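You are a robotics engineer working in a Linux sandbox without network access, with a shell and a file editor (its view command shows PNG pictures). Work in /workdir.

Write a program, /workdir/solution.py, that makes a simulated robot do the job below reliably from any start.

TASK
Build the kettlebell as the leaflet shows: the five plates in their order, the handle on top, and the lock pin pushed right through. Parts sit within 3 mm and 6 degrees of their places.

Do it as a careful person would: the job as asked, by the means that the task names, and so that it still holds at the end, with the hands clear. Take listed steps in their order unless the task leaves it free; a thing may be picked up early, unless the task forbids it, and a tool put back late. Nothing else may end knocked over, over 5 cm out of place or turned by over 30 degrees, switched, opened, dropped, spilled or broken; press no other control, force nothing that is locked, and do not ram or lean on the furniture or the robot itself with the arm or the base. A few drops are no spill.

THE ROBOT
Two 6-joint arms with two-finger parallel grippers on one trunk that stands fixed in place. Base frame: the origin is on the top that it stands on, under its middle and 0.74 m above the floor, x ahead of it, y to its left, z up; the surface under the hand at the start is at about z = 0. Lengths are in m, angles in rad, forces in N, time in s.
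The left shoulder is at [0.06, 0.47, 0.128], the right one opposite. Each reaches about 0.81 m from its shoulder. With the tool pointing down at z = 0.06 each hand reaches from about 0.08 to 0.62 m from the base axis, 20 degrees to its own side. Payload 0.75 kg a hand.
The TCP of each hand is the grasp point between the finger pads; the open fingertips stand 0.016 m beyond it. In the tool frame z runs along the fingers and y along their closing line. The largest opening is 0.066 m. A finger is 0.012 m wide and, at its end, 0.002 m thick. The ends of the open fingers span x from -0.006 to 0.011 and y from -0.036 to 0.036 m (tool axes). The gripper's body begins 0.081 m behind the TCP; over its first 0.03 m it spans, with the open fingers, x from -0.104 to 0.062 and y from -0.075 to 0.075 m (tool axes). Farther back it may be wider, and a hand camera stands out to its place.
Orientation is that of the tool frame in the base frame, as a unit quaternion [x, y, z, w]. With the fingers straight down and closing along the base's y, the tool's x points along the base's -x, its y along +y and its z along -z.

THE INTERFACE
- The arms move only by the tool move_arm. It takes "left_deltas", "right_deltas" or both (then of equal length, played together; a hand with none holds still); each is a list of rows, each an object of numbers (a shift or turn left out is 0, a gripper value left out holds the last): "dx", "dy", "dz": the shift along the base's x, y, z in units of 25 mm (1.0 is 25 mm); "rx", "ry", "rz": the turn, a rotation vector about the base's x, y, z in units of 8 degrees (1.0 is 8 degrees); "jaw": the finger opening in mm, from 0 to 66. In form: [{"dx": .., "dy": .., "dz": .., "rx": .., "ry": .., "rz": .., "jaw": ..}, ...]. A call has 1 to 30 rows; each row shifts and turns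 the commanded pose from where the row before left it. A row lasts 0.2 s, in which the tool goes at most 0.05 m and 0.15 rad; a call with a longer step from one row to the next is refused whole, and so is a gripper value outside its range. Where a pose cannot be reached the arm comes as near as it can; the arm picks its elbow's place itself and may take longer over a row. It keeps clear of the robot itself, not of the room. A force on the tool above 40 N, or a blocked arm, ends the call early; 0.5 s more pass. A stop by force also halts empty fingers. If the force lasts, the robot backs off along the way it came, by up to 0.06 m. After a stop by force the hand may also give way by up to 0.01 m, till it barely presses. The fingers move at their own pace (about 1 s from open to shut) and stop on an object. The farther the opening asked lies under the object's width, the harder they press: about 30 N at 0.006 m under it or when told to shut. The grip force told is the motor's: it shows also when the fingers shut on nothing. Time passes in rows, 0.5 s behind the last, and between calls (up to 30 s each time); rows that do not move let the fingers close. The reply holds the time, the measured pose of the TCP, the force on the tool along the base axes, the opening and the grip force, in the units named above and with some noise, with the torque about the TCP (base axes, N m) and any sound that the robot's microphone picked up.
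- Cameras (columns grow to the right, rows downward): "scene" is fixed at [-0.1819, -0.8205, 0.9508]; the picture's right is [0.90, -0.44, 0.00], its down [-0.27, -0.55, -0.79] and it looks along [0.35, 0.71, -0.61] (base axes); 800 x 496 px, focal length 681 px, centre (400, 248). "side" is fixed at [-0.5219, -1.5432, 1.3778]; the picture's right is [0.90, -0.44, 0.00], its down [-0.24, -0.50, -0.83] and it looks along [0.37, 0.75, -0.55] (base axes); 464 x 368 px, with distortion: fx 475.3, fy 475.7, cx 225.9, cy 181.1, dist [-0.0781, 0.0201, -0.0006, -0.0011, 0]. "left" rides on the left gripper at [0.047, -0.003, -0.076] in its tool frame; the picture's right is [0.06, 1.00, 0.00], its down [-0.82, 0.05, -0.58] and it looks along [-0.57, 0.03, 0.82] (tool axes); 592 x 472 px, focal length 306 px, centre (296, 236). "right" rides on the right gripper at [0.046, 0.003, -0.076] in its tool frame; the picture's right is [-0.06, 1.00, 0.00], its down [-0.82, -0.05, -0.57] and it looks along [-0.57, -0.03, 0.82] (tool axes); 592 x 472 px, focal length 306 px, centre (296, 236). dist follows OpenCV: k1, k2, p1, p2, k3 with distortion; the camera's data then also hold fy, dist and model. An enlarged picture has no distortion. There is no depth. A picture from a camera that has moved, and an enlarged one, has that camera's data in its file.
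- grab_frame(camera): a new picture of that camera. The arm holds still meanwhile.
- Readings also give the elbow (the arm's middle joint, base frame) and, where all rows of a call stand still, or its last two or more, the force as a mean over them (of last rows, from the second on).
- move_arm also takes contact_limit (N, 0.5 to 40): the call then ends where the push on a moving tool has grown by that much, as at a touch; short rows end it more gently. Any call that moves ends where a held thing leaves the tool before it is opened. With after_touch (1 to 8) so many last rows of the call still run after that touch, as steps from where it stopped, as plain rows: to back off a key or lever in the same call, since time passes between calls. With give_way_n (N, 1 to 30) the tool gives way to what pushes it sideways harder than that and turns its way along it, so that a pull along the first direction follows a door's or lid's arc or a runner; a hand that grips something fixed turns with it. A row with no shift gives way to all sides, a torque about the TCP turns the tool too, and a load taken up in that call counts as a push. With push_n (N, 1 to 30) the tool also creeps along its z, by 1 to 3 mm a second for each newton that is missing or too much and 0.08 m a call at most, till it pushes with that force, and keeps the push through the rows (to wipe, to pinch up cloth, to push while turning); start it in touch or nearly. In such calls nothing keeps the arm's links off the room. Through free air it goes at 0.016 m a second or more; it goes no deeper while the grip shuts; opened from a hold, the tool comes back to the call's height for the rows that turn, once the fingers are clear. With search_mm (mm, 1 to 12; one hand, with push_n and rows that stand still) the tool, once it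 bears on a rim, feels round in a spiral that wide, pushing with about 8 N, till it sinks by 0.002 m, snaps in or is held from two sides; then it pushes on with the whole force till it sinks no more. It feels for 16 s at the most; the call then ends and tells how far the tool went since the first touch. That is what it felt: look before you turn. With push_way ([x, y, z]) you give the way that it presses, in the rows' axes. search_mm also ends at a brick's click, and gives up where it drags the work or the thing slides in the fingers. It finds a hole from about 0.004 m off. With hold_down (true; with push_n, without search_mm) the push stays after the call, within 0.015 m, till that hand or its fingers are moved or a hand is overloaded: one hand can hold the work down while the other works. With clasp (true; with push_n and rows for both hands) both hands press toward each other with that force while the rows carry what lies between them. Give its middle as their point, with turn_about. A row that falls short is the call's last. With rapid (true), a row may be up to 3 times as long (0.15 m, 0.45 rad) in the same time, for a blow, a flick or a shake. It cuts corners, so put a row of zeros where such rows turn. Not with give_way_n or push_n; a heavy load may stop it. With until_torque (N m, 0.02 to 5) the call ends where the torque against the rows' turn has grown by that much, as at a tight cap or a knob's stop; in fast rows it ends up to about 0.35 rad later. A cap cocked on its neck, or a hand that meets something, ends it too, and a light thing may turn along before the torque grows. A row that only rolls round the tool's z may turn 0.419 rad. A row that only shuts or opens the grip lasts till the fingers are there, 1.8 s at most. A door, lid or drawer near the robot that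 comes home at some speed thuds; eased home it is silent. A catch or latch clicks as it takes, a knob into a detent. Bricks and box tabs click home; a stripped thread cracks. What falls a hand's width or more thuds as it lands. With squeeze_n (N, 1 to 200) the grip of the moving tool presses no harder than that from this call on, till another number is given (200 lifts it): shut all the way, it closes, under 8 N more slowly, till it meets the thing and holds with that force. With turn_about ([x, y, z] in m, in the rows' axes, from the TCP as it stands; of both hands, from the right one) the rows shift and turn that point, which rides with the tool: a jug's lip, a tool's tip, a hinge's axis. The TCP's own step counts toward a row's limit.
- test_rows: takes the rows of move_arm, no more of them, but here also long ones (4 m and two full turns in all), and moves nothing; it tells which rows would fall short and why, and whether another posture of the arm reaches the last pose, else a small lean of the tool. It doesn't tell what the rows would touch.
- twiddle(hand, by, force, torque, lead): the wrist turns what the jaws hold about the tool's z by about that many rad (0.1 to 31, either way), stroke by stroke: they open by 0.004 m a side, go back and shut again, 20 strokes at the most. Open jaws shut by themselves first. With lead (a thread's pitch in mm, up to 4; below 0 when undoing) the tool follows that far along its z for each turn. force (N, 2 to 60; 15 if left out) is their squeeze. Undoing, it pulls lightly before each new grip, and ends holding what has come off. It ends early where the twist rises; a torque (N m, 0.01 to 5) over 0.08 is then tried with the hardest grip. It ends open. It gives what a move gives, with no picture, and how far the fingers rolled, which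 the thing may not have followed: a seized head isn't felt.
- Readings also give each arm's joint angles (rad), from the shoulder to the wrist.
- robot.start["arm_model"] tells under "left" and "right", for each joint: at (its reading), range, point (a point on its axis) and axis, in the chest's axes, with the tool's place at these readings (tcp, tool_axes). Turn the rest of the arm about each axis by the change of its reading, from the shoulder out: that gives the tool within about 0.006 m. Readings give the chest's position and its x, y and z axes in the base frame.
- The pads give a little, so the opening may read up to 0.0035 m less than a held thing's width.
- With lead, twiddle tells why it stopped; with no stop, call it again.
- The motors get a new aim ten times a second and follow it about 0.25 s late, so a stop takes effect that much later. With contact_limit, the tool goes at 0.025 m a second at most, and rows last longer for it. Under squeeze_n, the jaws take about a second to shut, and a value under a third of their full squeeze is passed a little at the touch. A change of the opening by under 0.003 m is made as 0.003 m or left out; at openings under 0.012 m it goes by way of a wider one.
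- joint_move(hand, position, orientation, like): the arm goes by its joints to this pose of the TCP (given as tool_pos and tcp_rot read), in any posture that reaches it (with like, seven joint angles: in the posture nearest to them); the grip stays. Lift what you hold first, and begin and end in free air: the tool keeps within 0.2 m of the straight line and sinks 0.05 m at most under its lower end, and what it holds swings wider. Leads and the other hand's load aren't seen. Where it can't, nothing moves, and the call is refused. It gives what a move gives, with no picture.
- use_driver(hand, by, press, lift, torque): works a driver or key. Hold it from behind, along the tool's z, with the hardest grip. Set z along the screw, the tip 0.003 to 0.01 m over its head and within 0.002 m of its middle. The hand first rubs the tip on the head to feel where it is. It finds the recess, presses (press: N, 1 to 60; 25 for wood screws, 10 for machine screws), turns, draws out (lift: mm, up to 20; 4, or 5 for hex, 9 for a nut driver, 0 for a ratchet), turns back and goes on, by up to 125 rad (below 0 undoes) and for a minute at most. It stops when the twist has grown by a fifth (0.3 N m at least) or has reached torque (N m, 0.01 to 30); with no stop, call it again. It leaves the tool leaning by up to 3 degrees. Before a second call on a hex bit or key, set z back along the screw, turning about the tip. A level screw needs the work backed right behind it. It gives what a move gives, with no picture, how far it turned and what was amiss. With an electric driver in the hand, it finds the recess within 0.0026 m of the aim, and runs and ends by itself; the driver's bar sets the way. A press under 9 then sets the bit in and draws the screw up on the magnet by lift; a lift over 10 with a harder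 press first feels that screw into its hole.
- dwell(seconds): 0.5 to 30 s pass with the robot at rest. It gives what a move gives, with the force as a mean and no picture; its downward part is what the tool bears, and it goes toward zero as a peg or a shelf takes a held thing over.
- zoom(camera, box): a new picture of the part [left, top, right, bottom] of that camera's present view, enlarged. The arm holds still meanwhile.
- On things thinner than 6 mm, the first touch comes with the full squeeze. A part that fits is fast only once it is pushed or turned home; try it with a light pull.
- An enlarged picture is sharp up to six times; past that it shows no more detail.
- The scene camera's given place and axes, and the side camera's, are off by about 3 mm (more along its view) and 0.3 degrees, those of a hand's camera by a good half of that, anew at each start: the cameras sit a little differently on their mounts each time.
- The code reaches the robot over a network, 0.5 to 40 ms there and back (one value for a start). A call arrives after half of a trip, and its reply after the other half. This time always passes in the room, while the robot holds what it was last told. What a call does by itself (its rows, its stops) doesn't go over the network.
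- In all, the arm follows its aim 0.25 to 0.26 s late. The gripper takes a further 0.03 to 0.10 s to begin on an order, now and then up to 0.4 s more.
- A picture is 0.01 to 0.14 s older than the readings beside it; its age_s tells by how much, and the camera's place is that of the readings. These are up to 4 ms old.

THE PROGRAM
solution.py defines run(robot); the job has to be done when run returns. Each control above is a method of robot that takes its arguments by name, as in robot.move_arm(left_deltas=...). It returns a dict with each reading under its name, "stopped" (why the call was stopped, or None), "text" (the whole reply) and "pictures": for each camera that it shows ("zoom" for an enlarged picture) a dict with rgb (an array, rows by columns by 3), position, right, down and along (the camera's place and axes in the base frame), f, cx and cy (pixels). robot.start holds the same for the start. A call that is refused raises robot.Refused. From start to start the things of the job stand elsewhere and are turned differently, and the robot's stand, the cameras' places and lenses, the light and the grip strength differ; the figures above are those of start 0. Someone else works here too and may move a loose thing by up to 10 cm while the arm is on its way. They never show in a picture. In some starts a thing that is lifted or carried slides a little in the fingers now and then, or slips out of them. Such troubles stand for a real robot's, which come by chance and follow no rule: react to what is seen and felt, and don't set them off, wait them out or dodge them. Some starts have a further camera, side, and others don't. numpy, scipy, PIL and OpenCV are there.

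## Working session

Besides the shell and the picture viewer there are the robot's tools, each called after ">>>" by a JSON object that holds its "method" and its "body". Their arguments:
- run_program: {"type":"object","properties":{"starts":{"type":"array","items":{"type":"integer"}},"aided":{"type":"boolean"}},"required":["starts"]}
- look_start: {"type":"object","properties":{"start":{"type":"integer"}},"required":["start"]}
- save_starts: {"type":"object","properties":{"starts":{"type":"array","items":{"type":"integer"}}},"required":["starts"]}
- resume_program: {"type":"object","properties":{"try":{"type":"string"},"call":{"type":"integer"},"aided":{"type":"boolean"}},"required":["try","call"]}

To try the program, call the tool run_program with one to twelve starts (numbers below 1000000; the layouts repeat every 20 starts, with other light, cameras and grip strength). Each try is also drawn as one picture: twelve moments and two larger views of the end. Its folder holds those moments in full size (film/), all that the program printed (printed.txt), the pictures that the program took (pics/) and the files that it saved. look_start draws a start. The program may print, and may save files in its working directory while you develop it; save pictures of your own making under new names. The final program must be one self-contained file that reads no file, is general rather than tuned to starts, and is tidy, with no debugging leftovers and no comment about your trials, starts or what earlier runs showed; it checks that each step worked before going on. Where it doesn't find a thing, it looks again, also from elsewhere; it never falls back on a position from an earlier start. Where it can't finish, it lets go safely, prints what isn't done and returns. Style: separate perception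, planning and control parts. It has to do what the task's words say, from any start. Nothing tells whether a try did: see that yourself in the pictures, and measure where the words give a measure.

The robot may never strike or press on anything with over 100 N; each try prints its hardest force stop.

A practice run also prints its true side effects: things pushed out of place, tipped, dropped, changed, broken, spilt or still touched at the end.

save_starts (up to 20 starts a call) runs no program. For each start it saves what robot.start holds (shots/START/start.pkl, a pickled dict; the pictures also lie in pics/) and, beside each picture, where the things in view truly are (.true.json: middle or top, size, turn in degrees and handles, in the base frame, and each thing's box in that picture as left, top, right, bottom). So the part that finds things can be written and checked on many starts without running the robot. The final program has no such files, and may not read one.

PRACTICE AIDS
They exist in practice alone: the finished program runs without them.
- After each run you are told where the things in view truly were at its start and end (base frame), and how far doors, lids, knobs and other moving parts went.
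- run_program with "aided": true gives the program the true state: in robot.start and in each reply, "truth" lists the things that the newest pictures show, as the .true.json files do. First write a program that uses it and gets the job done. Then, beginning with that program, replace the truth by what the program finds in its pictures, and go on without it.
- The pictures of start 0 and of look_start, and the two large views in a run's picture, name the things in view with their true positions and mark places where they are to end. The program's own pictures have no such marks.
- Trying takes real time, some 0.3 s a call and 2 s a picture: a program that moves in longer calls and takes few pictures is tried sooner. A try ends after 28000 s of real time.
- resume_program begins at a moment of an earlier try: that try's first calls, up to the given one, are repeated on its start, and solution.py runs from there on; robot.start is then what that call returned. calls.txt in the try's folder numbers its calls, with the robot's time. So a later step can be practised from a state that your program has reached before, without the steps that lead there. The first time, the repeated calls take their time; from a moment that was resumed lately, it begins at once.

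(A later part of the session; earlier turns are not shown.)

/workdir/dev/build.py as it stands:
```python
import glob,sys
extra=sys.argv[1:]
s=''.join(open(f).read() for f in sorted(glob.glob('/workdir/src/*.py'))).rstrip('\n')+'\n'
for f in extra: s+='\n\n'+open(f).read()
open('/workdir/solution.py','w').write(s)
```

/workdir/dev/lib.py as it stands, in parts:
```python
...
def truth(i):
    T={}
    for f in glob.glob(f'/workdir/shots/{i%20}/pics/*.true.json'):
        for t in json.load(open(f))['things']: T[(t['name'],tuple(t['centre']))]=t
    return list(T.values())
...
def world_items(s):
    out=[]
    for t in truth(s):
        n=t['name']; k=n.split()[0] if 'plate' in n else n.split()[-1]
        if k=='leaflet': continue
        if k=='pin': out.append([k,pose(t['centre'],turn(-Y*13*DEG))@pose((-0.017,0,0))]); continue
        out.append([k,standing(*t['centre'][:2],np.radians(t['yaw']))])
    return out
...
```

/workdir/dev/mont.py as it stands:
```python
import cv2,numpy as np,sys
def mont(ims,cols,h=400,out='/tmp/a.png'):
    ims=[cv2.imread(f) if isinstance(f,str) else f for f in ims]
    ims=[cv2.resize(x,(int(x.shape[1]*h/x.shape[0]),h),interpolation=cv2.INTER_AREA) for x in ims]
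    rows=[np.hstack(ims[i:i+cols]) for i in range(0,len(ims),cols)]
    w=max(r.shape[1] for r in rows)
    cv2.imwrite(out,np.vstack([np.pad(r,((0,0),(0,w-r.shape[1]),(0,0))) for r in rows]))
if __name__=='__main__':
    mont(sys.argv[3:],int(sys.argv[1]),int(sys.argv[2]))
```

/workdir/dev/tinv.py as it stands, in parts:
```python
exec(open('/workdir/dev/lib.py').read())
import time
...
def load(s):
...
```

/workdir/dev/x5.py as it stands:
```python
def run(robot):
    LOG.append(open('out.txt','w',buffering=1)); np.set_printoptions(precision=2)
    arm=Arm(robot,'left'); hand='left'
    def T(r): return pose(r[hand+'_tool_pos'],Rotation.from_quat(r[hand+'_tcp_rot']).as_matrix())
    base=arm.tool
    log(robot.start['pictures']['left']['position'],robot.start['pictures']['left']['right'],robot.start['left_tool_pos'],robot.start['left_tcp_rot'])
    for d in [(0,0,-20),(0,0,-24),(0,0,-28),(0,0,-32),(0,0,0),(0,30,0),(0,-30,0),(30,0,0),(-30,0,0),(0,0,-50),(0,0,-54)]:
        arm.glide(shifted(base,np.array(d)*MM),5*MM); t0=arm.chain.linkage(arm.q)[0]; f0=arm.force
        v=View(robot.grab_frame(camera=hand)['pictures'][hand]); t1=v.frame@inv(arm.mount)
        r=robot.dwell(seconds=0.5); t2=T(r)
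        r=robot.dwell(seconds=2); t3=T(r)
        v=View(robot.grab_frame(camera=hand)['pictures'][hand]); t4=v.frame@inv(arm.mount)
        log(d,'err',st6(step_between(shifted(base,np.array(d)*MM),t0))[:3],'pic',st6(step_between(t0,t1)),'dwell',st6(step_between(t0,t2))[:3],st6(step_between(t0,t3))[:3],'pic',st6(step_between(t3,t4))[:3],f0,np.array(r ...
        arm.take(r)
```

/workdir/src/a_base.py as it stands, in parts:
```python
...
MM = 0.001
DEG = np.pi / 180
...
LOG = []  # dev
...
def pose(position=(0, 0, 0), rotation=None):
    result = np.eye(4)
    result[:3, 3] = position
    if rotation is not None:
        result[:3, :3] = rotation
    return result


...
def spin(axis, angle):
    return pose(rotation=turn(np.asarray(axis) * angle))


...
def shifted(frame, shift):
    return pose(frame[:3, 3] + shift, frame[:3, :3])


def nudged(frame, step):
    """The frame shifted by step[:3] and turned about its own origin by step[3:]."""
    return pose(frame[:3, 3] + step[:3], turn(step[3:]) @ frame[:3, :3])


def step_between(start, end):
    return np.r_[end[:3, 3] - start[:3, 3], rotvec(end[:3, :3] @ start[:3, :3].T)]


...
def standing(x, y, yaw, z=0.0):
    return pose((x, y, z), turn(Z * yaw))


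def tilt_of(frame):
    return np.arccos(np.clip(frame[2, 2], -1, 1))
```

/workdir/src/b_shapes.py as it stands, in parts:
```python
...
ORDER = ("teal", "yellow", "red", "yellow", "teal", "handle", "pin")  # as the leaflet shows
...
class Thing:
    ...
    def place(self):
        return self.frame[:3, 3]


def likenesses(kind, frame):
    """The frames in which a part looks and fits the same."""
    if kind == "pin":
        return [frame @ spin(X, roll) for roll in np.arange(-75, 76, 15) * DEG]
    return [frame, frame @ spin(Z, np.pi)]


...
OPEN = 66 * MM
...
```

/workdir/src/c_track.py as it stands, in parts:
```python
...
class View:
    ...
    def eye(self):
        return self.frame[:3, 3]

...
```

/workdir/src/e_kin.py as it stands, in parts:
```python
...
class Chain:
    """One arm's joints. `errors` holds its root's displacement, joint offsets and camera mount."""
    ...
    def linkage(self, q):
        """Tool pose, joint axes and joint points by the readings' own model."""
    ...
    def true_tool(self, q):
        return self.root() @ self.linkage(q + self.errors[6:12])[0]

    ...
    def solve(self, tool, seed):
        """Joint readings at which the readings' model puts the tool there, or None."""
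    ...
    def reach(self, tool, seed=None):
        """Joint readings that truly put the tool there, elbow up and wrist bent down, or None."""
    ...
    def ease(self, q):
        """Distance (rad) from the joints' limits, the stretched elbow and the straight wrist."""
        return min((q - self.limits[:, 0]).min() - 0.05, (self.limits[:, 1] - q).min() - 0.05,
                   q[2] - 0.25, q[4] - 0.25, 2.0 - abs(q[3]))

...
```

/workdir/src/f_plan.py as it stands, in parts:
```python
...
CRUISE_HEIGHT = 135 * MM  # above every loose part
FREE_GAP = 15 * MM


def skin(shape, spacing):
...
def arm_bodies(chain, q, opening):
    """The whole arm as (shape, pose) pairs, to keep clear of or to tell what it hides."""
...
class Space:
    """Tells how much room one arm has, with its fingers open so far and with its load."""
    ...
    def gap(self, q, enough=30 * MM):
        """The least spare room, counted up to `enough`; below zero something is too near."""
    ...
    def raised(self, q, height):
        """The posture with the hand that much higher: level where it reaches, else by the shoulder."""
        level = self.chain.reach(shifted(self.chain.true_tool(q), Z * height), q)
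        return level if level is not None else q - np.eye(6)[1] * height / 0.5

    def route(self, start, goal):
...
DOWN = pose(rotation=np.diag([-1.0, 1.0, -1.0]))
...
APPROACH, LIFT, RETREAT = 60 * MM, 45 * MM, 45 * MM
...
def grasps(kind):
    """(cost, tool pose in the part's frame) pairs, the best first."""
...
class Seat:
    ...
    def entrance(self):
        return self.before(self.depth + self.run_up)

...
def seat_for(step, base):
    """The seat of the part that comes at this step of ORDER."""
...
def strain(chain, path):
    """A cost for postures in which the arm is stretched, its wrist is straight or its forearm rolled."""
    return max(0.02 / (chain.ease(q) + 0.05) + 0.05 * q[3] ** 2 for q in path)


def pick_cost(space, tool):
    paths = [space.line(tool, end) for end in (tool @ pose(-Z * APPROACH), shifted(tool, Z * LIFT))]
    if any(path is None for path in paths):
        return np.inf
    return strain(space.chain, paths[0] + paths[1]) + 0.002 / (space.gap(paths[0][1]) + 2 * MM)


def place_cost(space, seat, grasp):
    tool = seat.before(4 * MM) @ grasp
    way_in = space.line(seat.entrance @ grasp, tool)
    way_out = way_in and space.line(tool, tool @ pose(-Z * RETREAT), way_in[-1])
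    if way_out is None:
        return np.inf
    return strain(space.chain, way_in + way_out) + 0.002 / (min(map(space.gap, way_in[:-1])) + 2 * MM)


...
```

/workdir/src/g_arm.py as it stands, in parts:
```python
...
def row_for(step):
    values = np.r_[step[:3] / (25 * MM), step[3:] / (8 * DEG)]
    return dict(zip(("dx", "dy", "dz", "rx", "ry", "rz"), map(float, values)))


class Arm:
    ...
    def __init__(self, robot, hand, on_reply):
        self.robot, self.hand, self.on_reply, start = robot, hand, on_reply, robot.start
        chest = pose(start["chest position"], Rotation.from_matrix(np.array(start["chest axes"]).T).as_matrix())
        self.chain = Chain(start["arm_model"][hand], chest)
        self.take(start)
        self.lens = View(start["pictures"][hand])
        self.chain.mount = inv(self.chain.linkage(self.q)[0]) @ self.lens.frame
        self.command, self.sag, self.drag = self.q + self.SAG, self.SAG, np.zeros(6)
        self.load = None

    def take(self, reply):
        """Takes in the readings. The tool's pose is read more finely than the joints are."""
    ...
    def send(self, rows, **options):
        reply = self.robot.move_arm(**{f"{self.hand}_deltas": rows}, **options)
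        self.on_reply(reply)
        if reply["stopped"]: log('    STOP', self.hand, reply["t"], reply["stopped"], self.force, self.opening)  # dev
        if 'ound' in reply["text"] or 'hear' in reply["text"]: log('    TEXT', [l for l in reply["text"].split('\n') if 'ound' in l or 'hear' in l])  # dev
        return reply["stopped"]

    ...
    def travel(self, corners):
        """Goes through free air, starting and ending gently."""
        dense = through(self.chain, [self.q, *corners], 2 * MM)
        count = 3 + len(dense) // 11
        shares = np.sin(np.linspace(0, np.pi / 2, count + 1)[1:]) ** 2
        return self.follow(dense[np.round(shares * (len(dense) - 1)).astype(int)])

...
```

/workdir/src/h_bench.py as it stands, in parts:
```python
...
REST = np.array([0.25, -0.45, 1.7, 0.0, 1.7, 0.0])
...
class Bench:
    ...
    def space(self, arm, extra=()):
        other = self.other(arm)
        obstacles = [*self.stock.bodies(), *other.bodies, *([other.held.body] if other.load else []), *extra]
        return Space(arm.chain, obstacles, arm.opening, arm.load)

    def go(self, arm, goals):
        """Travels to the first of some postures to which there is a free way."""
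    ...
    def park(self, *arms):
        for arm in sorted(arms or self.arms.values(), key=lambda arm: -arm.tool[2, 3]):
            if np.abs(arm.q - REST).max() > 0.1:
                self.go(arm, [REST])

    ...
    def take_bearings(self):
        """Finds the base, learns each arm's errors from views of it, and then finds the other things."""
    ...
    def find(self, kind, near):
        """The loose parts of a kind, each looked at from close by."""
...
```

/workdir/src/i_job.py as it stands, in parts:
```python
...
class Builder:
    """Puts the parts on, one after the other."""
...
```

View /workdir/start0/pics/000_scene.png

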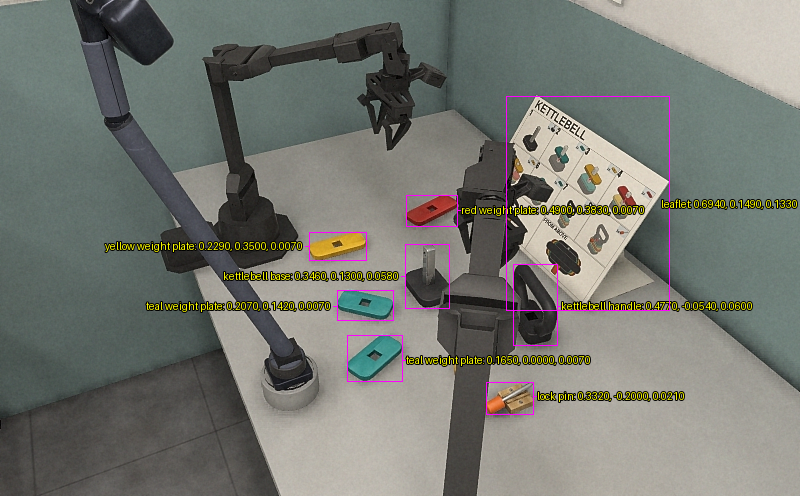

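```bash
cd /workdir && export OMP_NUM_THREADS=1 && python3 - <<'E'
exec(open('dev/lib.py').read())
for s in range(20):
    print(s,' | '.join('%s %d %d y%d'%(t['name'].replace(' plate','')[:7],t['centre'][0]*1000,t['centre'][1]*1000,t['yaw']) for t in sorted(truth(s),key=lambda t:t['name'])))
st=pickle.load(open('shots/0/start.pkl','rb'))
print(st['arm_model']['left'])
E
```

```text
0 kettleb 346 130 y-90 | kettleb 477 -54 y-100 | leaflet 694 149 y-89 | lock pi 332 -200 y-90 | red wei 490 383 y-165 | teal we 207 142 y-44 | teal we 165 0 y24 | yellow  327 -70 y-118 | yellow  229 350 y178
1 kettleb 346 -20 y-90 | kettleb 478 -337 y92 | leaflet 680 57 y-94 | lock pi 332 -350 y-90 | red wei 515 216 y89 | teal we 213 98 y-65 | teal we 198 -103 y179 | yellow  348 -200 y94 | yellow  374 191 y-69
2 kettleb 296 -20 y-90 | kettleb 459 -111 y59 | leaflet 645 40 y-90 | lock pi 282 -350 y-90 | red wei 399 73 y100 | teal we 47 135 y100 | teal we 177 -99 y57 | yellow  303 -211 y-75 | yellow  303 221 y-86
3 kettleb 346 30 y-90 | kettleb 523 -210 y150 | leaflet 680 107 y-90 | lock pi 332 -300 y-90 | red wei 492 275 y-152 | teal we 183 21 y170 | teal we 226 -140 y-83 | yellow  340 -155 y-84 | yellow  343 248 y-89
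4 kettleb 346 130 y-90 | kettleb 438 -121 y178 | lock pi 332 -200 y-90 | red wei 463 363 y-111 | teal we 203 376 y179 | teal we 211 -62 y-112 | yellow  457 7 y-29 | yellow  325 345 y-101
5 kettleb 296 80 y-90 | kettleb 502 -188 y-13 | leaflet 600 199 y-90 | lock pi 282 -250 y-90 | red wei 389 98 y82 | teal we 226 264 y117 | teal we 116 55 y-116 | yellow  264 -170 y21 | yellow  376 272 y-78
6 kettleb 296 30 y-90 | kettleb 424 -128 y94 | leaflet 643 119 y-87 | lock pi 282 -300 y-90 | red wei 466 195 y87 | teal we 145 83 y-13 | teal we 117 -118 y51 | yellow  300 -118 y-125 | yellow  329 255 y49
7 kettleb 196 80 y-90 | kettleb 380 -166 y-101 | leaflet 510 220 y-80 | lock pi 182 -250 y-90 | red wei 283 360 y159 | teal we 57 202 y96 | teal we 21 -165 y87 | yellow  210 -118 y104 | yellow  257 210 y-14
8 kettleb 246 80 y-90 | kettleb 415 -127 y171 | leaflet 562 187 y-89 | lock pi 232 -250 y-90 | red wei 358 207 y165 | teal we 133 197 y25 | teal we 130 -116 y74 | yellow  260 -93 y-112 | yellow  280 341 y109
9 kettleb 346 130 y-90 | kettleb 487 -126 y87 | leaflet 663 261 y-88 | lock pi 332 -200 y-90 | red wei 468 298 y-9 | teal we 95 227 y102 | teal we 141 -41 y146 | yellow  325 -65 y-96 | yellow  307 368 y-98
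10 kettleb 296 30 y-90 | kettleb 493 -242 y24 | leaflet 618 162 y-89 | lock pi 282 -300 y-90 | red wei 427 219 y-86 | teal we 95 102 y-115 | teal we 158 -215 y-23 | yellow  337 -94 y-157 | yellow  335 181 y-98
11 kettleb 346 130 y-90 | kettleb 537 -129 y135 | leaflet 662 293 y-89 | lock pi 332 -200 y-90 | red wei 481 240 y85 | teal we 133 200 y-82 | teal we 137 -10 y150 | yellow  337 -64 y-104 | yellow  362 280 y-113
12 kettleb 346 130 y-90 | kettleb 533 22 y105 | lock pi 332 -200 y-90 | red wei 488 354 y31 | teal we 259 311 y72 | teal we 167 54 y-13 | yellow  363 -17 y-102 | yellow  361 418 y-96
13 kettleb 246 80 y-90 | kettleb 370 -94 y0 | leaflet 595 111 y-92 | lock pi 232 -250 y-90 | red wei 399 64 y-132 | teal we 52 126 y-49 | teal we 71 -184 y86 | yellow  135 -45 y-156 | yellow  277 254 y-128
14 kettleb 346 130 y-90 | kettleb 424 7 y-173 | leaflet 689 200 y-91 | lock pi 332 -200 y-90 | red wei 467 164 y122 | teal we 215 184 y123 | teal we 307 -99 y1 | yellow  480 -115 y165 | yellow  266 406 y-20
15 kettleb 346 -20 y-90 | kettleb 481 -182 y-105 | leaflet 696 104 y-91 | lock pi 332 -350 y-90 | red wei 486 43 y-145 | teal we 198 129 y-106 | teal we 220 -256 y-68 | yellow  347 -211 y-64 | yellow  333 144 y-111
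16 kettleb 296 80 y-90 | kettleb 434 -64 y158 | leaflet 634 140 y-90 | lock pi 282 -250 y-90 | red wei 476 145 y-101 | teal we 141 122 y43 | teal we 156 -34 y125 | yellow  282 -53 y-93 | yellow  311 332 y113
17 kettleb 296 30 y-90 | kettleb 411 -15 y91 | leaflet 621 -15 y-88 | lock pi 282 -300 y-90 | red wei 420 198 y-142 | teal we 75 178 y75 | teal we 133 -122 y-99 | yellow  250 -156 y-103 | yellow  264 272 y81
18 kettleb 296 80 y-90 | kettleb 441 -48 y81 | leaflet 631 108 y-89 | lock pi 282 -250 y-90 | red wei 438 314 y-139 | teal we 13 196 y23 | teal we 173 -134 y49 | yellow  298 -105 y-96 | yellow  272 247 y136
19 kettleb 346 30 y-90 | kettleb 501 -77 y91 | leaflet 688 36 y-94 | lock pi 332 -300 y-90 | red wei 483 286 y56 | teal we 139 268 y-87 | teal we 114 -79 y-80 | yellow  291 -154 y-100 | yellow  324 237 y40
{'at': [0.6538, -0.07941, 0.0, 1.41162, 0.0014, 1.81951, 0.65171], 'range': [[-3.05433, 3.05433], [-1.81514, 1.22173], [0.0, 0.0], [0.03491, 3.10669], [-3.05433, 3.05433], [-1.8326, 2.19911], [-3.05433, 3.05433]], 'point': [[0.06, 0.47, -0.048], [0.06, 0.47, 0.0], [0.06, 0.47, 0.0], [0.0882, 0.4484, 0.3038], [0.2425, 0.3302, 0.3511], [0.3196, 0.2711, 0.3747], [0.3187, 0.2716, 0.27]], 'axis': [[0.0, 0.0, -1.0], [0.6081, 0.7938, 0.0], [0.0, 0.0, 0.0], [0.6081, 0.7938, 0.0], [-0.7713, 0.5909, -0.2363], [0.6084, 0.7936, -0.0013], [0.0089, -0.0052, 0.9999]], 'slides': [False, False, False, False, False, False, False], 'tcp': [0.318, 0.2721, 0.175], 'tool_axes': [[-1.0, 0.0015, 0.0081], [0.0015, 1.0, 0.0052], [-0.0081, 0.0052, -1.0]]}
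```

```bash
cd /workdir && cat dev/x6.py; cut -c1-230 runs/017_start0/out.txt | tail -70
```

```text
def run(robot):
    LOG.append(open('out.txt','w',buffering=1))
    b=Builder(robot); bench=b.bench; bench.take_bearings()
    arm=bench.arms['left']
    def test():
        for lean,r in [(10,.42),(10,.48),(10,.52),(30,.56),(10,.55),(30,.6),(50,.64),(30,.63),(10,.58),(50,.68),(30,.66)]:
            az=-62*DEG; p=arm.chain.shoulder*(1,1,0)+r*np.array([np.cos(az),np.sin(az),0])+Z*.19
            q=arm.chain.reach(pose(p)@spin(Z,az)@spin(Y,-lean*DEG)@DOWN)
            if q is None: log(lean,r,'unreachable'); continue
            st=arm.travel([q]); q0=arm.q.copy(); f0=arm.force
            tool,axes,pts=arm.chain.linkage(q0); rr=np.linalg.norm((pts[[2,4]]-pts[1])[:,:2],axis=1)
            log(lean,r,'q',q0*57.3,'err',(q0-q)*1000,'elbow/wrist r',rr*1000,'sag',arm.sag*1000,f0)
            up=q0-np.eye(6)[1]*4*DEG
            st=arm.follow(list(np.linspace(q0,up,7)[1:]),touching=True); log('    up err',(arm.q-up)*1000,arm.force)
            if st or (arm.q-up)[1]>.05: break
    bench.go(arm,[arm.chain.reach(pose((.26,.1,.25))@spin(Z,-62*DEG)@DOWN)]); test(); bench.park()
    seat=seat_for(0,b.stock.base.frame)
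    plan=b.plan(bench.find('red',X*.3),seat); b.take(arm,plan)
    bench.go(arm,[arm.chain.reach(pose((.26,.1,.25))@spin(Z,-62*DEG)@DOWN)]); test()
    misfits [ 1.   1.5 11.   1.   1.1  2.7  1.8  1.8  1.8  1.6  2.   2.2  2.2]
    misfits [ 0.9  1.4 10.9  1.   1.2  3.2  1.7  1.8  1.9  1.6  1.9  2.2  2.1]
bearings [337.7 135.8   0.    0.    0.   91.1] [10.6 -4.2 -4.4] [('leaflet', array([595.4, 159.8,   3.6,   1.4]), np.float64(39.0)), ('pin', array([ 319.8, -205.5,   11. ,  -19.5]), np.float64(19.0)), ('handle', array([472.9, -45.
10 0.42 q [62.9  5.8 90.8  0.  69.6  2. ] err [-1.2  3.2  2.9  0.4  0.5 -1.2] elbow/wrist r [ 89.5 387.6] sag [  1.  -25.4  -2.8   1.1  -6.3  -4.6] [ 4.3 -8.3  1.8]
    up err [ 3.5  0.4  1.1 -1.9 -0.5  3.3] [ 3.3 -5.4  1.7]
10 0.48 q [62.8 16.9 74.4  0.2 73.9  1.9] err [-2.7 -9.5  6.2  3.1 -5.8 -4.6] elbow/wrist r [144.1 444. ] sag [  1.  -15.9  -9.    1.1  -0.6  -4.6] [-3.6  8.6 -4.9]
    up err [  1.1  19.5 -12.2  -4.6  15.    3.2] [-0.1  0.6 -4.2]
10 0.52 q [63.  26.5 60.   0.  79.3  2.4] err [ 2.   1.9 -1.   0.7  0.2  3.7] elbow/wrist r [187.2 486.7] sag [  1.  -17.8  -8.    1.1  -0.8  -4.6] [-4.5  9.9 -4.7]
    up err [  0.1  20.8 -14.2   3.6  15.6  -4. ] [ 1.4 -4.4 -1.1]
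30 0.56 q [63.1 22.  72.7 -0.4 52.2  2.2] err [  2.5  20.6 -12.6  -7.2  12.    0.5] elbow/wrist r [167.7 466.7] sag [ -1.5 -38.4   4.6   2.3 -12.8  -4.6] [  4.4 -10.6   2.8]
    up err [ -2.5  -0.3   0.4  11.5   2.6 -10.2] [  5.  -10.2   2.6]
10 0.55 q [62.7 33.8 46.4 -0.1 84.8  2.1] err [ -3.5 -14.6   3.2  -0.5  -2.7  -1.5] elbow/wrist r [216.5 512.1] sag [ -1.5 -23.7   1.4   2.3 -10.1  -3. ] [-5.9 12.2 -6.1]
    up err [ 1.4 18.1 -7.1 -2.5  2.5  0.6] [ 1.  -3.1 -1.7]
30 0.6 q [62.9 30.9 58.4  0.2 57.4  2.4] err [-0.7 17.3 -6.5  4.1  6.7  3.9] elbow/wrist r [205.3 505.2] sag [ -0.8 -39.    7.9   2.3 -16.8  -3. ] [  6.5 -10.9   2.1]
    up err [ 2.3  3.7  3.9 -6.4 -2.3  4.7] [ 0.9 -4.1 -2.1]
50 0.64 q [63.  27.4 71.3  0.  27.1  2. ] err [ 0.2 -6.2  5.9 -0.2  1.3 -1.6] elbow/wrist r [190.9 487.5] sag [ -0.9 -32.8   2.    2.5 -18.   -3. ] [ 2.2 -3.7  3.3]
    up err [-0.   3.1  2.8 -2.  -3.9  7.1] [ 4.6 -9.4  0.8]
30 0.63 q [62.8 37.8 44.1  0.4 62.7  2. ] err [ -2.9 -12.    2.7   7.7 -11.   -3.6] elbow/wrist r [231.  528.1] sag [ -0.9 -20.8  -0.7   0.8  -7.   -3. ] [-6.1 12.6 -4.7]
    up err [  1.3  25.  -17.8  -4.2  19.6   4.1] [ 3.5 -6.4  0.4]
10 0.58 q [62.9 50.7 16.5 -0.3 98.8  2.4] err [ -1.1  32.1 -61.6  -4.2  33.8   2.2] elbow/wrist r [269.8 546.5] sag [  0.2 -28.9  20.    0.8 -27.   -3. ] [-1.3  3.5 -1. ]
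    up err [ 2.1 20.7 16.4 -1.5 -9.7  1.3] [ 4.2 -6.5  0.6]
50 0.68 q [63.  38.7 55.8  0.3 34.1  1.8] err [ 0.  27.7 15.6  5.   6.6 -6.6] elbow/wrist r [234.2 533.2] sag [  0.1 -39.    4.4   0.8 -27.   -2.4] [  6.9 -13.    1.8]
    up err [ 0.8 -3.1  7.5 -8.6 -9.3 10.1] [  7.4 -12.3   2.4]
30 0.66 unreachable
  inspect red [478.7 398.5   0.7  -1.2  -0.4  15.8] [(array([478.1, 391.1,   1.2,  -0.9,  -0.9,  16. ]), np.float64(5.0))]
    hover (array([-1.1,  0.4, -1. ,  0.8,  1.2, -0.2]), np.float64(1.0), 130)
    down 45 [-0.5 -0.5 -0.  -0.3  0.  -0.3] [-4.1  1.5  0. ]
    down 28 [-1.1 -1.5  0.1 -0.2  0.4 -0.1] [0.  0.2 1.6]
    hover (array([-0.4, -0.1,  0. , -0.1, -0.1, -0. ]), np.float64(1.0), 164)
    down 14 [-0.1  0.3 -0.   0.2  0.3 -0.1] [ 0.9 -1.2  2.5]
    down 5 [ 0.5  0.1  0.1 -0.2 -0.5  0.1] [ 1.6 -1.1  2.7]
    down 0 [-0.7  1.3 -0.5  0.2 -0.1  0. ] [-5.3  1.5  1.7]
    hover (array([-0.2,  0.2,  0.3, -0. ,  0. ,  0. ]), np.float64(1.0), 203)
    grip 0.0557 [-0.2  0.9 -1.   0.2  0.   0.1] [-5.1  1.4  2.9]
      sight red anchor 0.00 0 [0. 0. 0. 0. 0. 0.] part 1.00 165 [0.  1.1 0.  0.1 0.1 0.1] sd [1.1 1.  1.  0.5 0.4 0.3]
    gauge [0.  1.1 0.  0.1 0.1 0.1]
10 0.42 q [63.   6.3 90.3 -0.1 69.7  1.8] err [ 1.6 12.3 -4.4 -1.7  2.7 -5.9] elbow/wrist r [ 92.2 390.2] sag [  3.8 -38.6  -3.6  -4.5 -14.2  -0.2] [  5.  -10.1  -2.8]
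    up err [ 1.5  0.   1.5 -3.   0.1  2.1] [ 3.  -3.9 -6.2]
10 0.48 q [62.8 16.5 74.5  0.  74.2  2.4] err [ -1.9 -16.1   6.5   0.8  -1.1   3.8] elbow/wrist r [142.3 442.3] sag [  3.8 -22.5 -10.2  -4.5 -13.1  -0.2] [-4.1  9.  -9.8]
    up err [ 0.6 24.8 -8.4 -3.1  7.4 -0.3] [-0.1 -0.4 -9.7]
10 0.52 q [63.  26.4 60.3 -0.2 79.   2. ] err [ 1.3  0.3  3.4 -2.3 -4.9 -2.2] elbow/wrist r [186.8 486.3] sag [  3.8 -22.8 -13.5  -2.1  -8.2  -0.2] [ -4.9  10.7 -10.4]
    up err [  2.5  33.2 -18.4   0.7  16.    2.1] [ 3.4 -5.8 -5.1]
30 0.56 q [63.1 22.6 72.8  0.2 52.1  2.1] err [  3.4  29.9 -10.1   3.   10.8  -1.4] elbow/wrist r [170.1 468.8] sag [  0.3 -39.   -3.5  -2.1 -19.   -0.2] [  4.9 -12.7  -3.5]
    up err [-2.   1.2  0.7  0.7  1.4 -1.7] [ 3.6 -7.9 -5.7]
10 0.55 q [62.7 33.4 46.1 -0.3 84.8  2.5] err [ -3.5 -22.8  -0.8  -4.3  -2.9   4.5] elbow/wrist r [214.7 509.7] sag [  0.3 -16.2  -2.7  -2.1 -16.1  -0.2] [ -6.8  13.  -11.7]
    up err [  0.8  38.2 -23.3   1.   15.5   1.2] [ 2.7 -4.4 -7.5]
30 0.6 q [62.9 31.6 58.5  0.  57.5  2. ] err [-0.9 29.5 -5.   1.1  8.5 -2.6] elbow/wrist r [208. 508.] sag [  1.2 -39.    2.3  -2.1 -24.6  -0.2] [  6.7 -13.4  -2.3]
    up err [ 0.6  4.9  4.2 -0.4 -1.6  1.2] [ 1.6 -3.3 -8.7]
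50 0.64 q [63.  27.8 71.  -0.5 27.5  2.9] err [ 0.8  1.5 -0.5 -8.9  8.5 13.1] elbow/wrist r [192.7 489.2] sag [  1.2 -39.    2.8   6.6 -27.   -7.3] [  7.5 -12.4  -4.6]
    up err [  0.1   1.1   6.2  25.6  -8.5 -24.9] [ 2.1 -4.9 -7.1]
30 0.63 q [62.8 36.8 44.6  0.4 62.6  2.1] err [ -2.2 -29.9  10.9   7.8 -11.6  -2.2] elbow/wrist r [227.4 524. ] sag [  1.2  -9.1  -8.1  -1.3 -15.4  -5.1] [ -7.2  14.7 -11.4]
    up err [  0.7  66.1 -33.2  -3.8  19.1   0.1] [  4.9 -10.4  -7.9]
```

```bash
cd /workdir && export OMP_NUM_THREADS=1 && python3 - <<'E'
import re
def sub(f,a,b,n=1):
    s=open(f).read(); assert s.count(a)>=1,(f,a); open(f,'w').write(s.replace(a,b) if n==0 else s.replace(a,b,n))
sub('src/e_kin.py','q[2] - 0.25, q[4]','q[2] - 0.55, q[4]')
sub('src/f_plan.py','''    return max(0.02 / (chain.ease(q) + 0.05) + 0.05 * q[3] ** 2 for q in path)
''','''    elbow = min(q[2] for q in path)
    if elbow < LIFTING_ELBOW:
        return np.inf
    return max(0.02 / (chain.ease(q) + 0.05) + 0.05 * q[3] ** 2 for q in path) + 6 * max(0.0, 1.2 - elbow) ** 2
''')
sub('src/f_plan.py','''FREE_GAP = 15 * MM
''','''FREE_GAP = 15 * MM
LIFTING_ELBOW = 0.9  # rad; with a straighter elbow the arm hardly lifts a load
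''')
sub('src/f_plan.py','''        """The posture with the hand that much higher: level where it reaches, else by the shoulder."""
        level = self.chain.reach(shifted(self.chain.true_tool(q), Z * height), q)
        return level if level is not None else q - np.eye(6)[1] * height / 0.5
''','''        """The posture with the hand that much higher: straight up where that is easy, else by the shoulder."""
        above = self.chain.reach(shifted(self.chain.true_tool(q), Z * height), q)
        if above is not None and above[2] > LIFTING_ELBOW:
            return above
        swung = q + np.array([0, -1, 0, 0, 1, 0]) * height / 0.5
        return np.clip(swung, self.chain.limits[:, 0] + 0.05, self.chain.limits[:, 1] - 0.05)
''')
sub('src/f_plan.py','''    return strain(space.chain, paths[0] + paths[1]) + 0.002''','''    return strain(space.chain, paths[1]) + 0.002''')
sub('src/f_plan.py','''    return strain(space.chain, way_in + way_out) + 0.002''','''    return strain(space.chain, way_in) + 0.002''')
E
cat > dev/ed.py <<'E'
def sub(f,a,b,n=1):
    f='/workdir/src/'+f if '/' not in f else f
    s=open(f).read(); assert s.count(a)>=1,(f,a); open(f,'w').write(s.replace(a,b) if n==0 else s.replace(a,b,n))
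E
cat > dev/tplan.py <<'E'
exec(open('/workdir/dev/lib.py').read())
import time
def layout(s):
    W=[Thing(k,T) for k,T in world_items(s)]
    W+=[Thing('leaflet',standing(*t['centre'][:2],np.radians(t['yaw']+90))@pose((-.096,0,0))) for t in truth(s) if t['name']=='leaflet']
    return W
def desc(p,chains):
    c=chains[p.hand]; q=c.reach(p.source@p.grasp); q2=c.reach(p.seat.entrance@p.grasp)
    return f'{p.hand[0]} {p.cost:.2f} t{tilt_of(p.seat.frame@p.grasp@DOWN)/DEG:.0f} e{q[2]/DEG:.0f}/{q2[2]/DEG:.0f}'
if __name__=='__main__':
  for s in range(int(sys.argv[1]),20,2):
    st=pickle.load(open(f'shots/{s}/start.pkl','rb')); W=layout(s)
    chains={h:Chain(st['arm_model'][h],pose(st['chest position'])) for h in('left','right')}
    base=[t for t in W if t.kind=='base'][0]
    fix=[Thing('trunk',np.eye(4))]+[Thing('pedestal',pose((.06,y,0))) for y in(.47,-.47)]+[Thing('cradle',pose(t.place*(1,1,0))) for t in W if t.kind=='pin']
    line=f'{s} {base.place[:2]}'; t0=time.time()
    for step,k in enumerate(ORDER):
        seat=seat_for(step,base.frame)
        for planner in (plan_transfer,plan_relay):
            c=[]
            for t in W:
                if t.kind==k and t.place[2]<.02:
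                    ob=[o.body for o in W+fix if o is not t]
                    obs={h:ob+arm_bodies(chains['left' if h=='right' else 'right'],REST,OPEN) for h in chains}
                    c.append((planner(chains,obs,t,seat),t))
            p,t=min(c,key=lambda a:a[0].cost if a[0] else 99)
            if p: break
        if p is None: line+=f' | {k} NONE {t.place[:2]}'
        else: line+=f' | {k[:2]} '+(f'RELAY{p.seat.frame[:2,3]} ' if planner is plan_relay else '')+desc(p,chains)
        t.frame=seat.frame
    print(line,'%.0fs'%(time.time()-t0),flush=True)
E
(timeout 560 python3 dev/tplan.py 0 > /tmp/p0.txt 2>&1 &) ; timeout 560 python3 dev/tplan.py 1 > /tmp/p1.txt 2>&1; sleep 5; cat /tmp/p0.txt /tmp/p1.txt | sort -n
```

```text
0 [0.35 0.13] | te l 0.39 t10 e85/88 | ye l 0.35 t0 e147/80 | re l 0.34 t0 e96/80 | ye l 0.96 t30 e60/103 | te l 0.35 t0 e116/80 | ha l 1.50 t48 e59/109 | pi r 0.51 t48 e136/68 10s
1 [ 0.35 -0.02] | te r 0.49 t20 e101/72 | ye r 0.49 t20 e95/72 | re l 0.64 t20 e81/60 | ye l 0.64 t20 e83/60 | te r 0.61 t20 e65/72 | ha r 0.53 t25 e110/63 | pi r 0.56 t30 e161/87 8s
2 [ 0.3  -0.02] | te r 0.40 t10 e117/70 | ye r 0.38 t10 e112/70 | re l 0.49 t20 e90/70 | ye l 0.48 t20 e105/70 | te l 0.54 t20 e137/70 | ha r 0.45 t25 e81/70 | pi r 0.60 t20 e162/86 9s
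3 [0.35 0.03] | te l 0.46 t10 e92/63 | ye l 0.44 t10 e110/63 | re l 0.45 t10 e92/63 | ye r 0.66 t30 e79/69 | te r 0.65 t30 e91/69 | ha r 0.94 t45 e84/71 | pi r 0.51 t33 e153/86 8s
4 [0.35 0.13] | te l 0.42 t10 e159/88 | ye l 0.35 t0 e130/80 | re l 0.34 t0 e102/80 | ye l 0.74 t20 e61/95 | te l 0.42 t10 e68/88 | ha r 1.69 t62 e97/67 | pi r 0.51 t48 e136/68 8s
5 [0.3  0.08] | te l 0.40 t10 e109/85 | ye l 0.34 t0 e113/76 | re l 0.38 t10 e86/85 | ye r 0.71 t30 e93/63 | te l 0.35 t0 e136/76 | ha r 0.96 t45 e95/66 | pi r 0.48 t33 e147/71 6s
6 [0.3  0.03] | te l 0.39 t10 e103/73 | ye l 0.38 t10 e119/73 | re l 0.38 t10 e86/73 | ye r 0.52 t20 e118/67 | te r 0.50 t20 e101/67 | ha r 0.65 t30 e90/61 | pi r 0.50 t33 e157/87 6s
7 [0.2  0.08] | te l 0.42 t10 e143/97 | ye l 0.34 t0 e123/88 | re l 0.35 t0 e139/88 | ye r 0.56 t20 e96/63 | te r 0.61 t20 e142/63 | ha r 0.72 t30 e110/59 | pi r 1.07 t19 e146/71 6s
8 [0.25 0.08] | te l 0.40 t10 e131/92 | ye l 0.35 t0 e138/83 | re l 0.34 t0 e107/83 | ye l 0.69 t30 e70/109 | te l 0.52 t20 e69/101 | ha r 0.74 t36 e75/63 | pi r 0.59 t25 e147/71 6s
9 [0.35 0.13] | te l 0.39 t10 e80/88 | ye l 0.35 t0 e136/80 | re l 0.34 t0 e95/80 | ye l 0.64 t20 e64/95 | te l 0.35 t0 e140/80 | ha r 1.72 t60 e93/58 | pi r 0.51 t48 e136/68 6s
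10 [0.3  0.03] | te l 0.40 t10 e121/73 | ye l 0.38 t10 e100/73 | re l 0.38 t10 e88/73 | ye r 0.53 t20 e105/67 | te r 0.50 t20 e133/67 | ha r 0.66 t30 e104/61 | pi r 0.50 t33 e157/87 7s
11 [0.35 0.13] | te l 0.39 t10 e89/88 | ye l 0.34 t0 e116/80 | re l 0.34 t0 e84/80 | ye l 0.71 t30 e69/102 | te l 0.35 t0 e133/80 | ha RELAY[0.47 0.  ] r 0.88 t36 e66/63 | pi r 0.51 t48 e136/68 11s
12 [0.35 0.13] | te l 0.39 t10 e94/88 | ye l 0.35 t0 e128/80 | re l 0.34 t0 e95/80 | ye l 0.78 t20 e69/95 | te l 0.35 t0 e138/80 | ha l 1.10 t36 e60/100 | pi r 0.51 t48 e136/68 9s
13 [0.25 0.08] | te l 0.40 t10 e125/92 | ye l 0.34 t0 e128/83 | re l 0.42 t10 e68/92 | ye l 0.37 t0 e70/83 | te r 0.79 t20 e117/57 | ha r 0.73 t36 e79/63 | pi r 0.59 t25 e147/71 10s
14 [0.35 0.13] | te l 0.41 t10 e131/88 | ye l 0.35 t0 e146/80 | re l 0.35 t0 e74/80 | ye RELAY[0.23 0.  ] r 0.49 t10 e66/78 | te RELAY[0.26 0.  ] r 0.37 t0 e94/70 | ha l 0.58 t25 e69/64 | pi r 0.51 t48 e136/68 13s
15 [ 0.35 -0.02] | te r 0.50 t20 e127/72 | ye r 0.48 t20 e103/72 | red NONE [0.49 0.04] | ye l 0.64 t20 e89/60 | te l 0.64 t20 e100/60 | ha r 0.52 t25 e93/63 | pi r 0.56 t30 e161/87 17s
16 [0.3  0.08] | te l 0.39 t10 e112/85 | ye l 0.35 t0 e132/76 | re l 0.38 t10 e73/85 | ye r 0.76 t30 e112/63 | te l 0.35 t0 e73/76 | ha r 1.02 t45 e68/66 | pi r 0.48 t33 e147/71 11s
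17 [0.3  0.03] | te l 0.41 t10 e138/73 | ye l 0.38 t10 e128/73 | re l 0.38 t10 e95/73 | ye r 0.53 t20 e97/67 | te r 0.50 t20 e100/67 | ha r 0.66 t30 e72/61 | pi r 0.50 t33 e157/87 7s
18 [0.3  0.08] | te l 0.39 t10 e129/85 | ye l 0.35 t0 e127/76 | re l 0.34 t0 e104/76 | ye l 0.74 t30 e67/102 | te r 0.79 t30 e93/63 | ha r 0.95 t36 e89/57 | pi r 0.48 t33 e147/71 9s
19 [0.35 0.03] | te l 0.48 t10 e152/63 | ye l 0.45 t10 e116/63 | re l 0.45 t10 e91/63 | ye r 0.71 t30 e83/69 | te l 0.48 t10 e72/63 | ha r 0.68 t36 e80/66 | pi r 0.51 t33 e153/86 6s
```

```bash
cd /workdir && export OMP_NUM_THREADS=1 && cat > /tmp/d.py <<'E'
import sys; sys.argv=['',0]
src=open('/workdir/dev/tplan.py').read().split("if __name__")[0]; exec(src)
s=15
st=pickle.load(open(f'shots/{s}/start.pkl','rb')); W=layout(s)
chains={h:Chain(st['arm_model'][h],pose(st['chest position'])) for h in('left','right')}
t=[t for t in W if t.kind=='red'][0]
for h,c in chains.items():
    sp=Space(c,[o.body for o in W])
    for cost,g in grasps('red'):
        for f in likenesses('red',t.frame):
            q=c.reach(f@g)
            if q is not None: print(h,round(cost**.5/DEG),q/DEG,sp.gap(q)*1000,pick_cost(sp,f@g), c.reach(f@g@pose(-Z*APPROACH)), c.reach(shifted(f@g,Z*LIFT)))
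E
python3 /tmp/d.py
```

```text
right 30 [ 53.1   52.64  50.74 -11.95  48.52  23.74] 1.7499996284538162 inf [ 0.94  0.73  1.06 -0.22  0.86  0.43] [ 0.93  0.88  0.81 -0.19  0.96  0.39]
right 30 [  53.11   52.65   50.72  -12.01   48.45 -156.21] -16.834749821664655 inf [ 0.94  0.73  1.06 -0.22  0.86 -2.71] [ 0.93  0.88  0.81 -0.19  0.96 -2.76]
right 40 [ 54.09  47.33  65.2  -23.84  31.32  35.49] -0.6747047409588689 inf [ 0.97  0.63  1.34 -0.44  0.55  0.66] [ 0.94  0.76  1.1  -0.36  0.64  0.55]
right 40 [  54.11   47.34   65.18  -23.95   31.26 -144.41] -16.25753421385571 inf [ 0.97  0.63  1.34 -0.45  0.55 -2.48] [ 0.94  0.76  1.1  -0.36  0.64 -2.59]
right 50 [ 55.04  45.06  75.15 -53.53  19.04  65.13] -14.484538776807394 inf [ 0.99  0.59  1.54 -1.04  0.34  1.26] [ 0.96  0.71  1.29 -0.74  0.4   0.93]
right 50 [  55.05   45.07   75.14  -53.79   19.01 -114.62] -17.211695760347137 inf [ 0.99  0.59  1.54 -1.04  0.34 -1.87] [ 0.96  0.71  1.29 -0.75  0.4  -2.21]
```

```bash
cd /workdir && ls runs/017_start0 runs/017_start0/* | head -40; head -c 1500 runs/017_start0/calls.txt; cat dev/lagtest.py | head -60
```

```text
runs/017_start0/calls.txt
runs/017_start0/film.png
runs/017_start0/out.txt
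runs/017_start0/printed.txt
runs/017_start0/solution.py

runs/017_start0:
calls.txt
film
film.png
out.txt
pics
printed.txt
solution.py

runs/017_start0/film:
00_0s.png
01_16s.png
02_39s.png
03_61s.png
04_82s.png
05_108s.png
06_155s.png
07_192s.png
08_222s.png
09_261s.png
10_308s.png
11_359s.png

runs/017_start0/pics:
000_left.json
000_left.png
000_right.json
000_right.png
000_scene.json
000_scene.png
000_side.json
000_side.png
006_scene.json
006_scene.png
1 5.3 s move_arm
2 12.5 s move_arm
3 16.4 s move_arm
4 16.4 s grab_frame
5 24.1 s move_arm
6 24.1 s grab_frame
7 32.4 s move_arm
8 38.5 s move_arm
9 38.5 s grab_frame
10 46.9 s move_arm
11 52.4 s move_arm
12 52.5 s grab_frame
13 61.0 s move_arm
14 66.9 s move_arm
15 66.9 s grab_frame
16 75.3 s move_arm
17 81.8 s move_arm
18 83.0 s move_arm
19 83.0 s grab_frame
20 90.7 s move_arm
21 93.2 s move_arm
22 93.2 s grab_frame
23 101.3 s move_arm
24 107.7 s move_arm
25 107.7 s grab_frame
26 115.0 s move_arm
27 118.7 s move_arm
28 126.8 s move_arm
29 132.7 s move_arm
30 132.8 s grab_frame
31 140.8 s move_arm
32 147.2 s move_arm
33 147.2 s grab_frame
34 155.1 s move_arm
35 159.0 s move_arm
36 159.1 s grab_frame
37 167.1 s move_arm
38 173.7 s move_arm
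39 173.7 s grab_frame
40 181.4 s move_arm
41 184.4 s move_arm
42 184.4 s grab_frame
43 192.4 s move_arm
44 196.5 s move_arm
45 196.6 s grab_frame
46 204.4 s move_arm
47 208.8 s move_arm
48 208.8 s grab_frame
49 217.0 s move_arm
50 222.3 s move_arm
51 222.4 s grab_frame
52 234.3 s move_arm
53 235.2 s move_arm
54 238.1 s move_arm
55 239.9 s move_arm
56 242.6 s move_arm
57 244.5 s move_arm
58 246.8 s move_arm
59 248.5 s move_arm
60 251.1 s move_arm
61 252.8 s move_arm
62 256.6 s move_arm
63 258.3 s move_arm
64 260.6 s move_arm
65 262.4 s move_arm
66 264.7 s move_arm
67 266.4 s move_arm
68 270.2 s move_arm
69 271.9 s move_arm
70 275.5 s move_arm
71 277.4 s move_arm
72 282.0 s move_arm
73 283.7 s move_arm
74 290.9 s move_arm
75 294.8 s move_arm
import pickle,sys
def tool_of(r,hand): return pose(r[hand+'_tool_pos'],Rotation.from_quat(r[hand+'_tcp_rot']).as_matrix())
def run(robot):
    st=robot.start; chest=pose(st['chest position']); log=[]
    rng=np.random.default_rng(0)
    for hand,s in(('right',-1),('left',1)):
        ch=Chain(st['arm_model'][hand],chest); cmd=tool_of(st,hand); qc=ch.solve(cmd,ch.zero)
        def go(q,n):
            nonlocal cmd,qc
            rows=[]
            for k in range(1,n+1):
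                T=ch.linkage(qc+(q-qc)*k/n)[0]; d=step_between(cmd,T); cmd=T
                rows.append(dict(zip(['dx','dy','dz','rx','ry','rz'],map(float,np.r_[d[:3]/.025,d[3:]/DEG/8]))))
            r=robot.move_arm(**{hand+'_deltas':rows}); qc=q.copy()
            qr=np.array(r[hand+'_joint angles'])[ch.used]
            log.append((hand,q.copy(),ch.solve(tool_of(r,hand),qr),qr,r[hand+'_contact_force'],r[hand+'_torque']))
        q0=ch.reach(pose((.3,s*.2,.22),np.diag([-1.,1,-1])))
        go(q0,20)
        for sign in(1,-1,1):
            for k in range(14): go(qc+sign*np.array([.002,.0015,.0015,.004,.002,.004]),1)
            for k in range(3): go(qc,1)
        for k in range(16): go(q0+rng.uniform(-.08,.08,6),4)
    pickle.dump(log,open('log.pkl','wb'))
```

```bash
cd /workdir && cat > dev/x7.py <<'E'
import pickle
def run(robot):
    LOG.append(open('out.txt','w',buffering=1))
    b=Builder(robot); bench=b.bench
    arm=bench.arms['left']; ch=arm.chain; data=[]
    def tool_of(r): return pose(r['left_tool_pos'],Rotation.from_quat(r['left_tcp_rot']).as_matrix())
    state={'cmd':tool_of(robot.start),'tag':''}
    orig=robot.move_arm
    class R:
        def __getattr__(s,n): return getattr(robot,n)
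        def move_arm(s,**k):
            r=orig(**k)
            if 'left_deltas' in k:
                for row in k['left_deltas']:
                    state['cmd']=nudged(state['cmd'],np.r_[[row.get(a,0)*.025 for a in('dx','dy','dz')],[row.get(a,0)*8*DEG for a in('rx','ry','rz')]])
                if r['stopped']: state['cmd']=tool_of(r)
                qm=ch.solve(tool_of(r),np.array(r['left_joint angles'])[ch.used])
                data.append((state['tag'],ch.solve(state['cmd'],qm),qm,r['left_contact_force'],r['left_torque'],r['stopped']))
                pickle.dump(data,open('log.pkl','wb'))
            return r
    arm.robot=R()
    bench.take_bearings()
    rng=np.random.default_rng(0)
    def raw(dq,n=2):
        q=ch.solve(state['cmd'],arm.q); rows=[]; T=state['cmd']
        for k in range(1,n+1):
            T2=ch.linkage(q+dq*k/n)[0]; rows.append(row_for(step_between(T,T2))); T=T2
        st=arm.send(rows); arm.command=ch.solve(state['cmd'],arm.q); return st
    def test(name):
        for lean,r in [(10,.42),(10,.52),(30,.63),(10,.565)]:
            az=-62*DEG; p=ch.shoulder*(1,1,0)+r*np.array([np.cos(az),np.sin(az),0])+Z*.19
            q=ch.reach(pose(p)@spin(Z,az)@spin(Y,-lean*DEG)@DOWN)
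            if q is None: continue
            state['tag']=''; arm.travel([q]); state['tag']=f'{name} {lean} {r}'
            for sign in(-1,1):
                for k in range(8):
                    if raw(np.eye(6)[1]*sign*.02): break
            for k in range(6): raw(rng.uniform(-.04,.04,6)*(1,1,1,0,1,0)-np.eye(6)[1]*.01)
        state['tag']=''
    bench.go(arm,[ch.reach(pose((.26,.1,.25))@spin(Z,-62*DEG)@DOWN)]); test('empty'); bench.park()
    seat=seat_for(0,b.stock.base.frame)
    plan=b.plan(bench.find('red',X*.3),seat); b.take(arm,plan)
    bench.go(arm,[ch.reach(pose((.26,.1,.25))@spin(Z,-62*DEG)@DOWN)]); test('red')
E
python3 dev/build.py dev/x7.py
```

```text
(no output)
```

>>> {"method": "run_program", "body": {"starts": [0]}}

```text
start 0: the program crashed; ended at 389 s after 164 calls; force stops 0; side effects: none; picture: runs/018_start0/film.png
truly, at the start (base frame, m): teal weight plate middle [0.207, 0.142, 0.007], turned -44.0 degrees; yellow weight plate middle [0.327, -0.07, 0.007], turned -118.0 degrees; red weight plate middle [0.49, 0.383, 0.007], turned -165.0 degrees; yellow weight plate middle [0.229, 0.35, 0.007], turned 178.0 degrees; teal weight plate middle [0.165, 0.0, 0.007], turned 24.0 degrees; kettlebell handle middle [0.477, -0.054, 0.06], turned -100.0 degrees; lock pin middle [0.332, -0.2, 0.021], turned -90.0 degrees; kettlebell base middle [0.346, 0.13, 0.058], turned -90.0 degrees; leaflet middle [0.694, 0.149, 0.133], turned -89.0 degrees
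truly, at the end (base frame, m): teal weight plate middle [0.203, 0.141, 0.007], turned -47.0 degrees; yellow weight plate middle [0.327, -0.07, 0.007], turned -118.0 degrees; red weight plate middle [0.279, 0.148, 0.018], turned 99.0 degrees; yellow weight plate middle [0.229, 0.35, 0.007], turned 178.0 degrees; teal weight plate middle [0.165, 0.0, 0.007], turned 24.0 degrees; kettlebell handle middle [0.477, -0.054, 0.06], turned -100.0 degrees; lock pin middle [0.332, -0.2, 0.021], turned -90.0 degrees; kettlebell base middle [0.346, 0.13, 0.058], turned -90.0 degrees; leaflet middle [0.694, 0.149, 0.133], turned -89.0 degrees
Traceback (most recent call last):
  File "solution.py", line 1791, in run
    bench.go(arm,[ch.reach(pose((.26,.1,.25))@spin(Z,-62*DEG)@DOWN)]); test('red')
    ~~~~~~~~^^^^^^^^^^^^^^^^^^^^^^^^^^^^^^^^^^^^^^^^^^^^^^^^^^^^^^^^^
  File "solution.py", line 1418, in go
    if not arm.travel(way):
           ~~~~~~~~~~^^^^^
  File "solution.py", line 1347, in travel
    return self.follow(dense[np.round(shares * (len(dense) - 1)).astype(int)])
           ~~~~~~~~~~~^^^^^^^^^^^^^^^^^^^^^^^^^^^^^^^^^^^^^^^^^^^^^^^^^^^^^^^^
  File "solution.py", line 1333, in follow
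    raise Setback(f"the {kind} part slipped out of the {self.hand} hand")
<run_path>.Setback: the red part slipped out of the left hand
```

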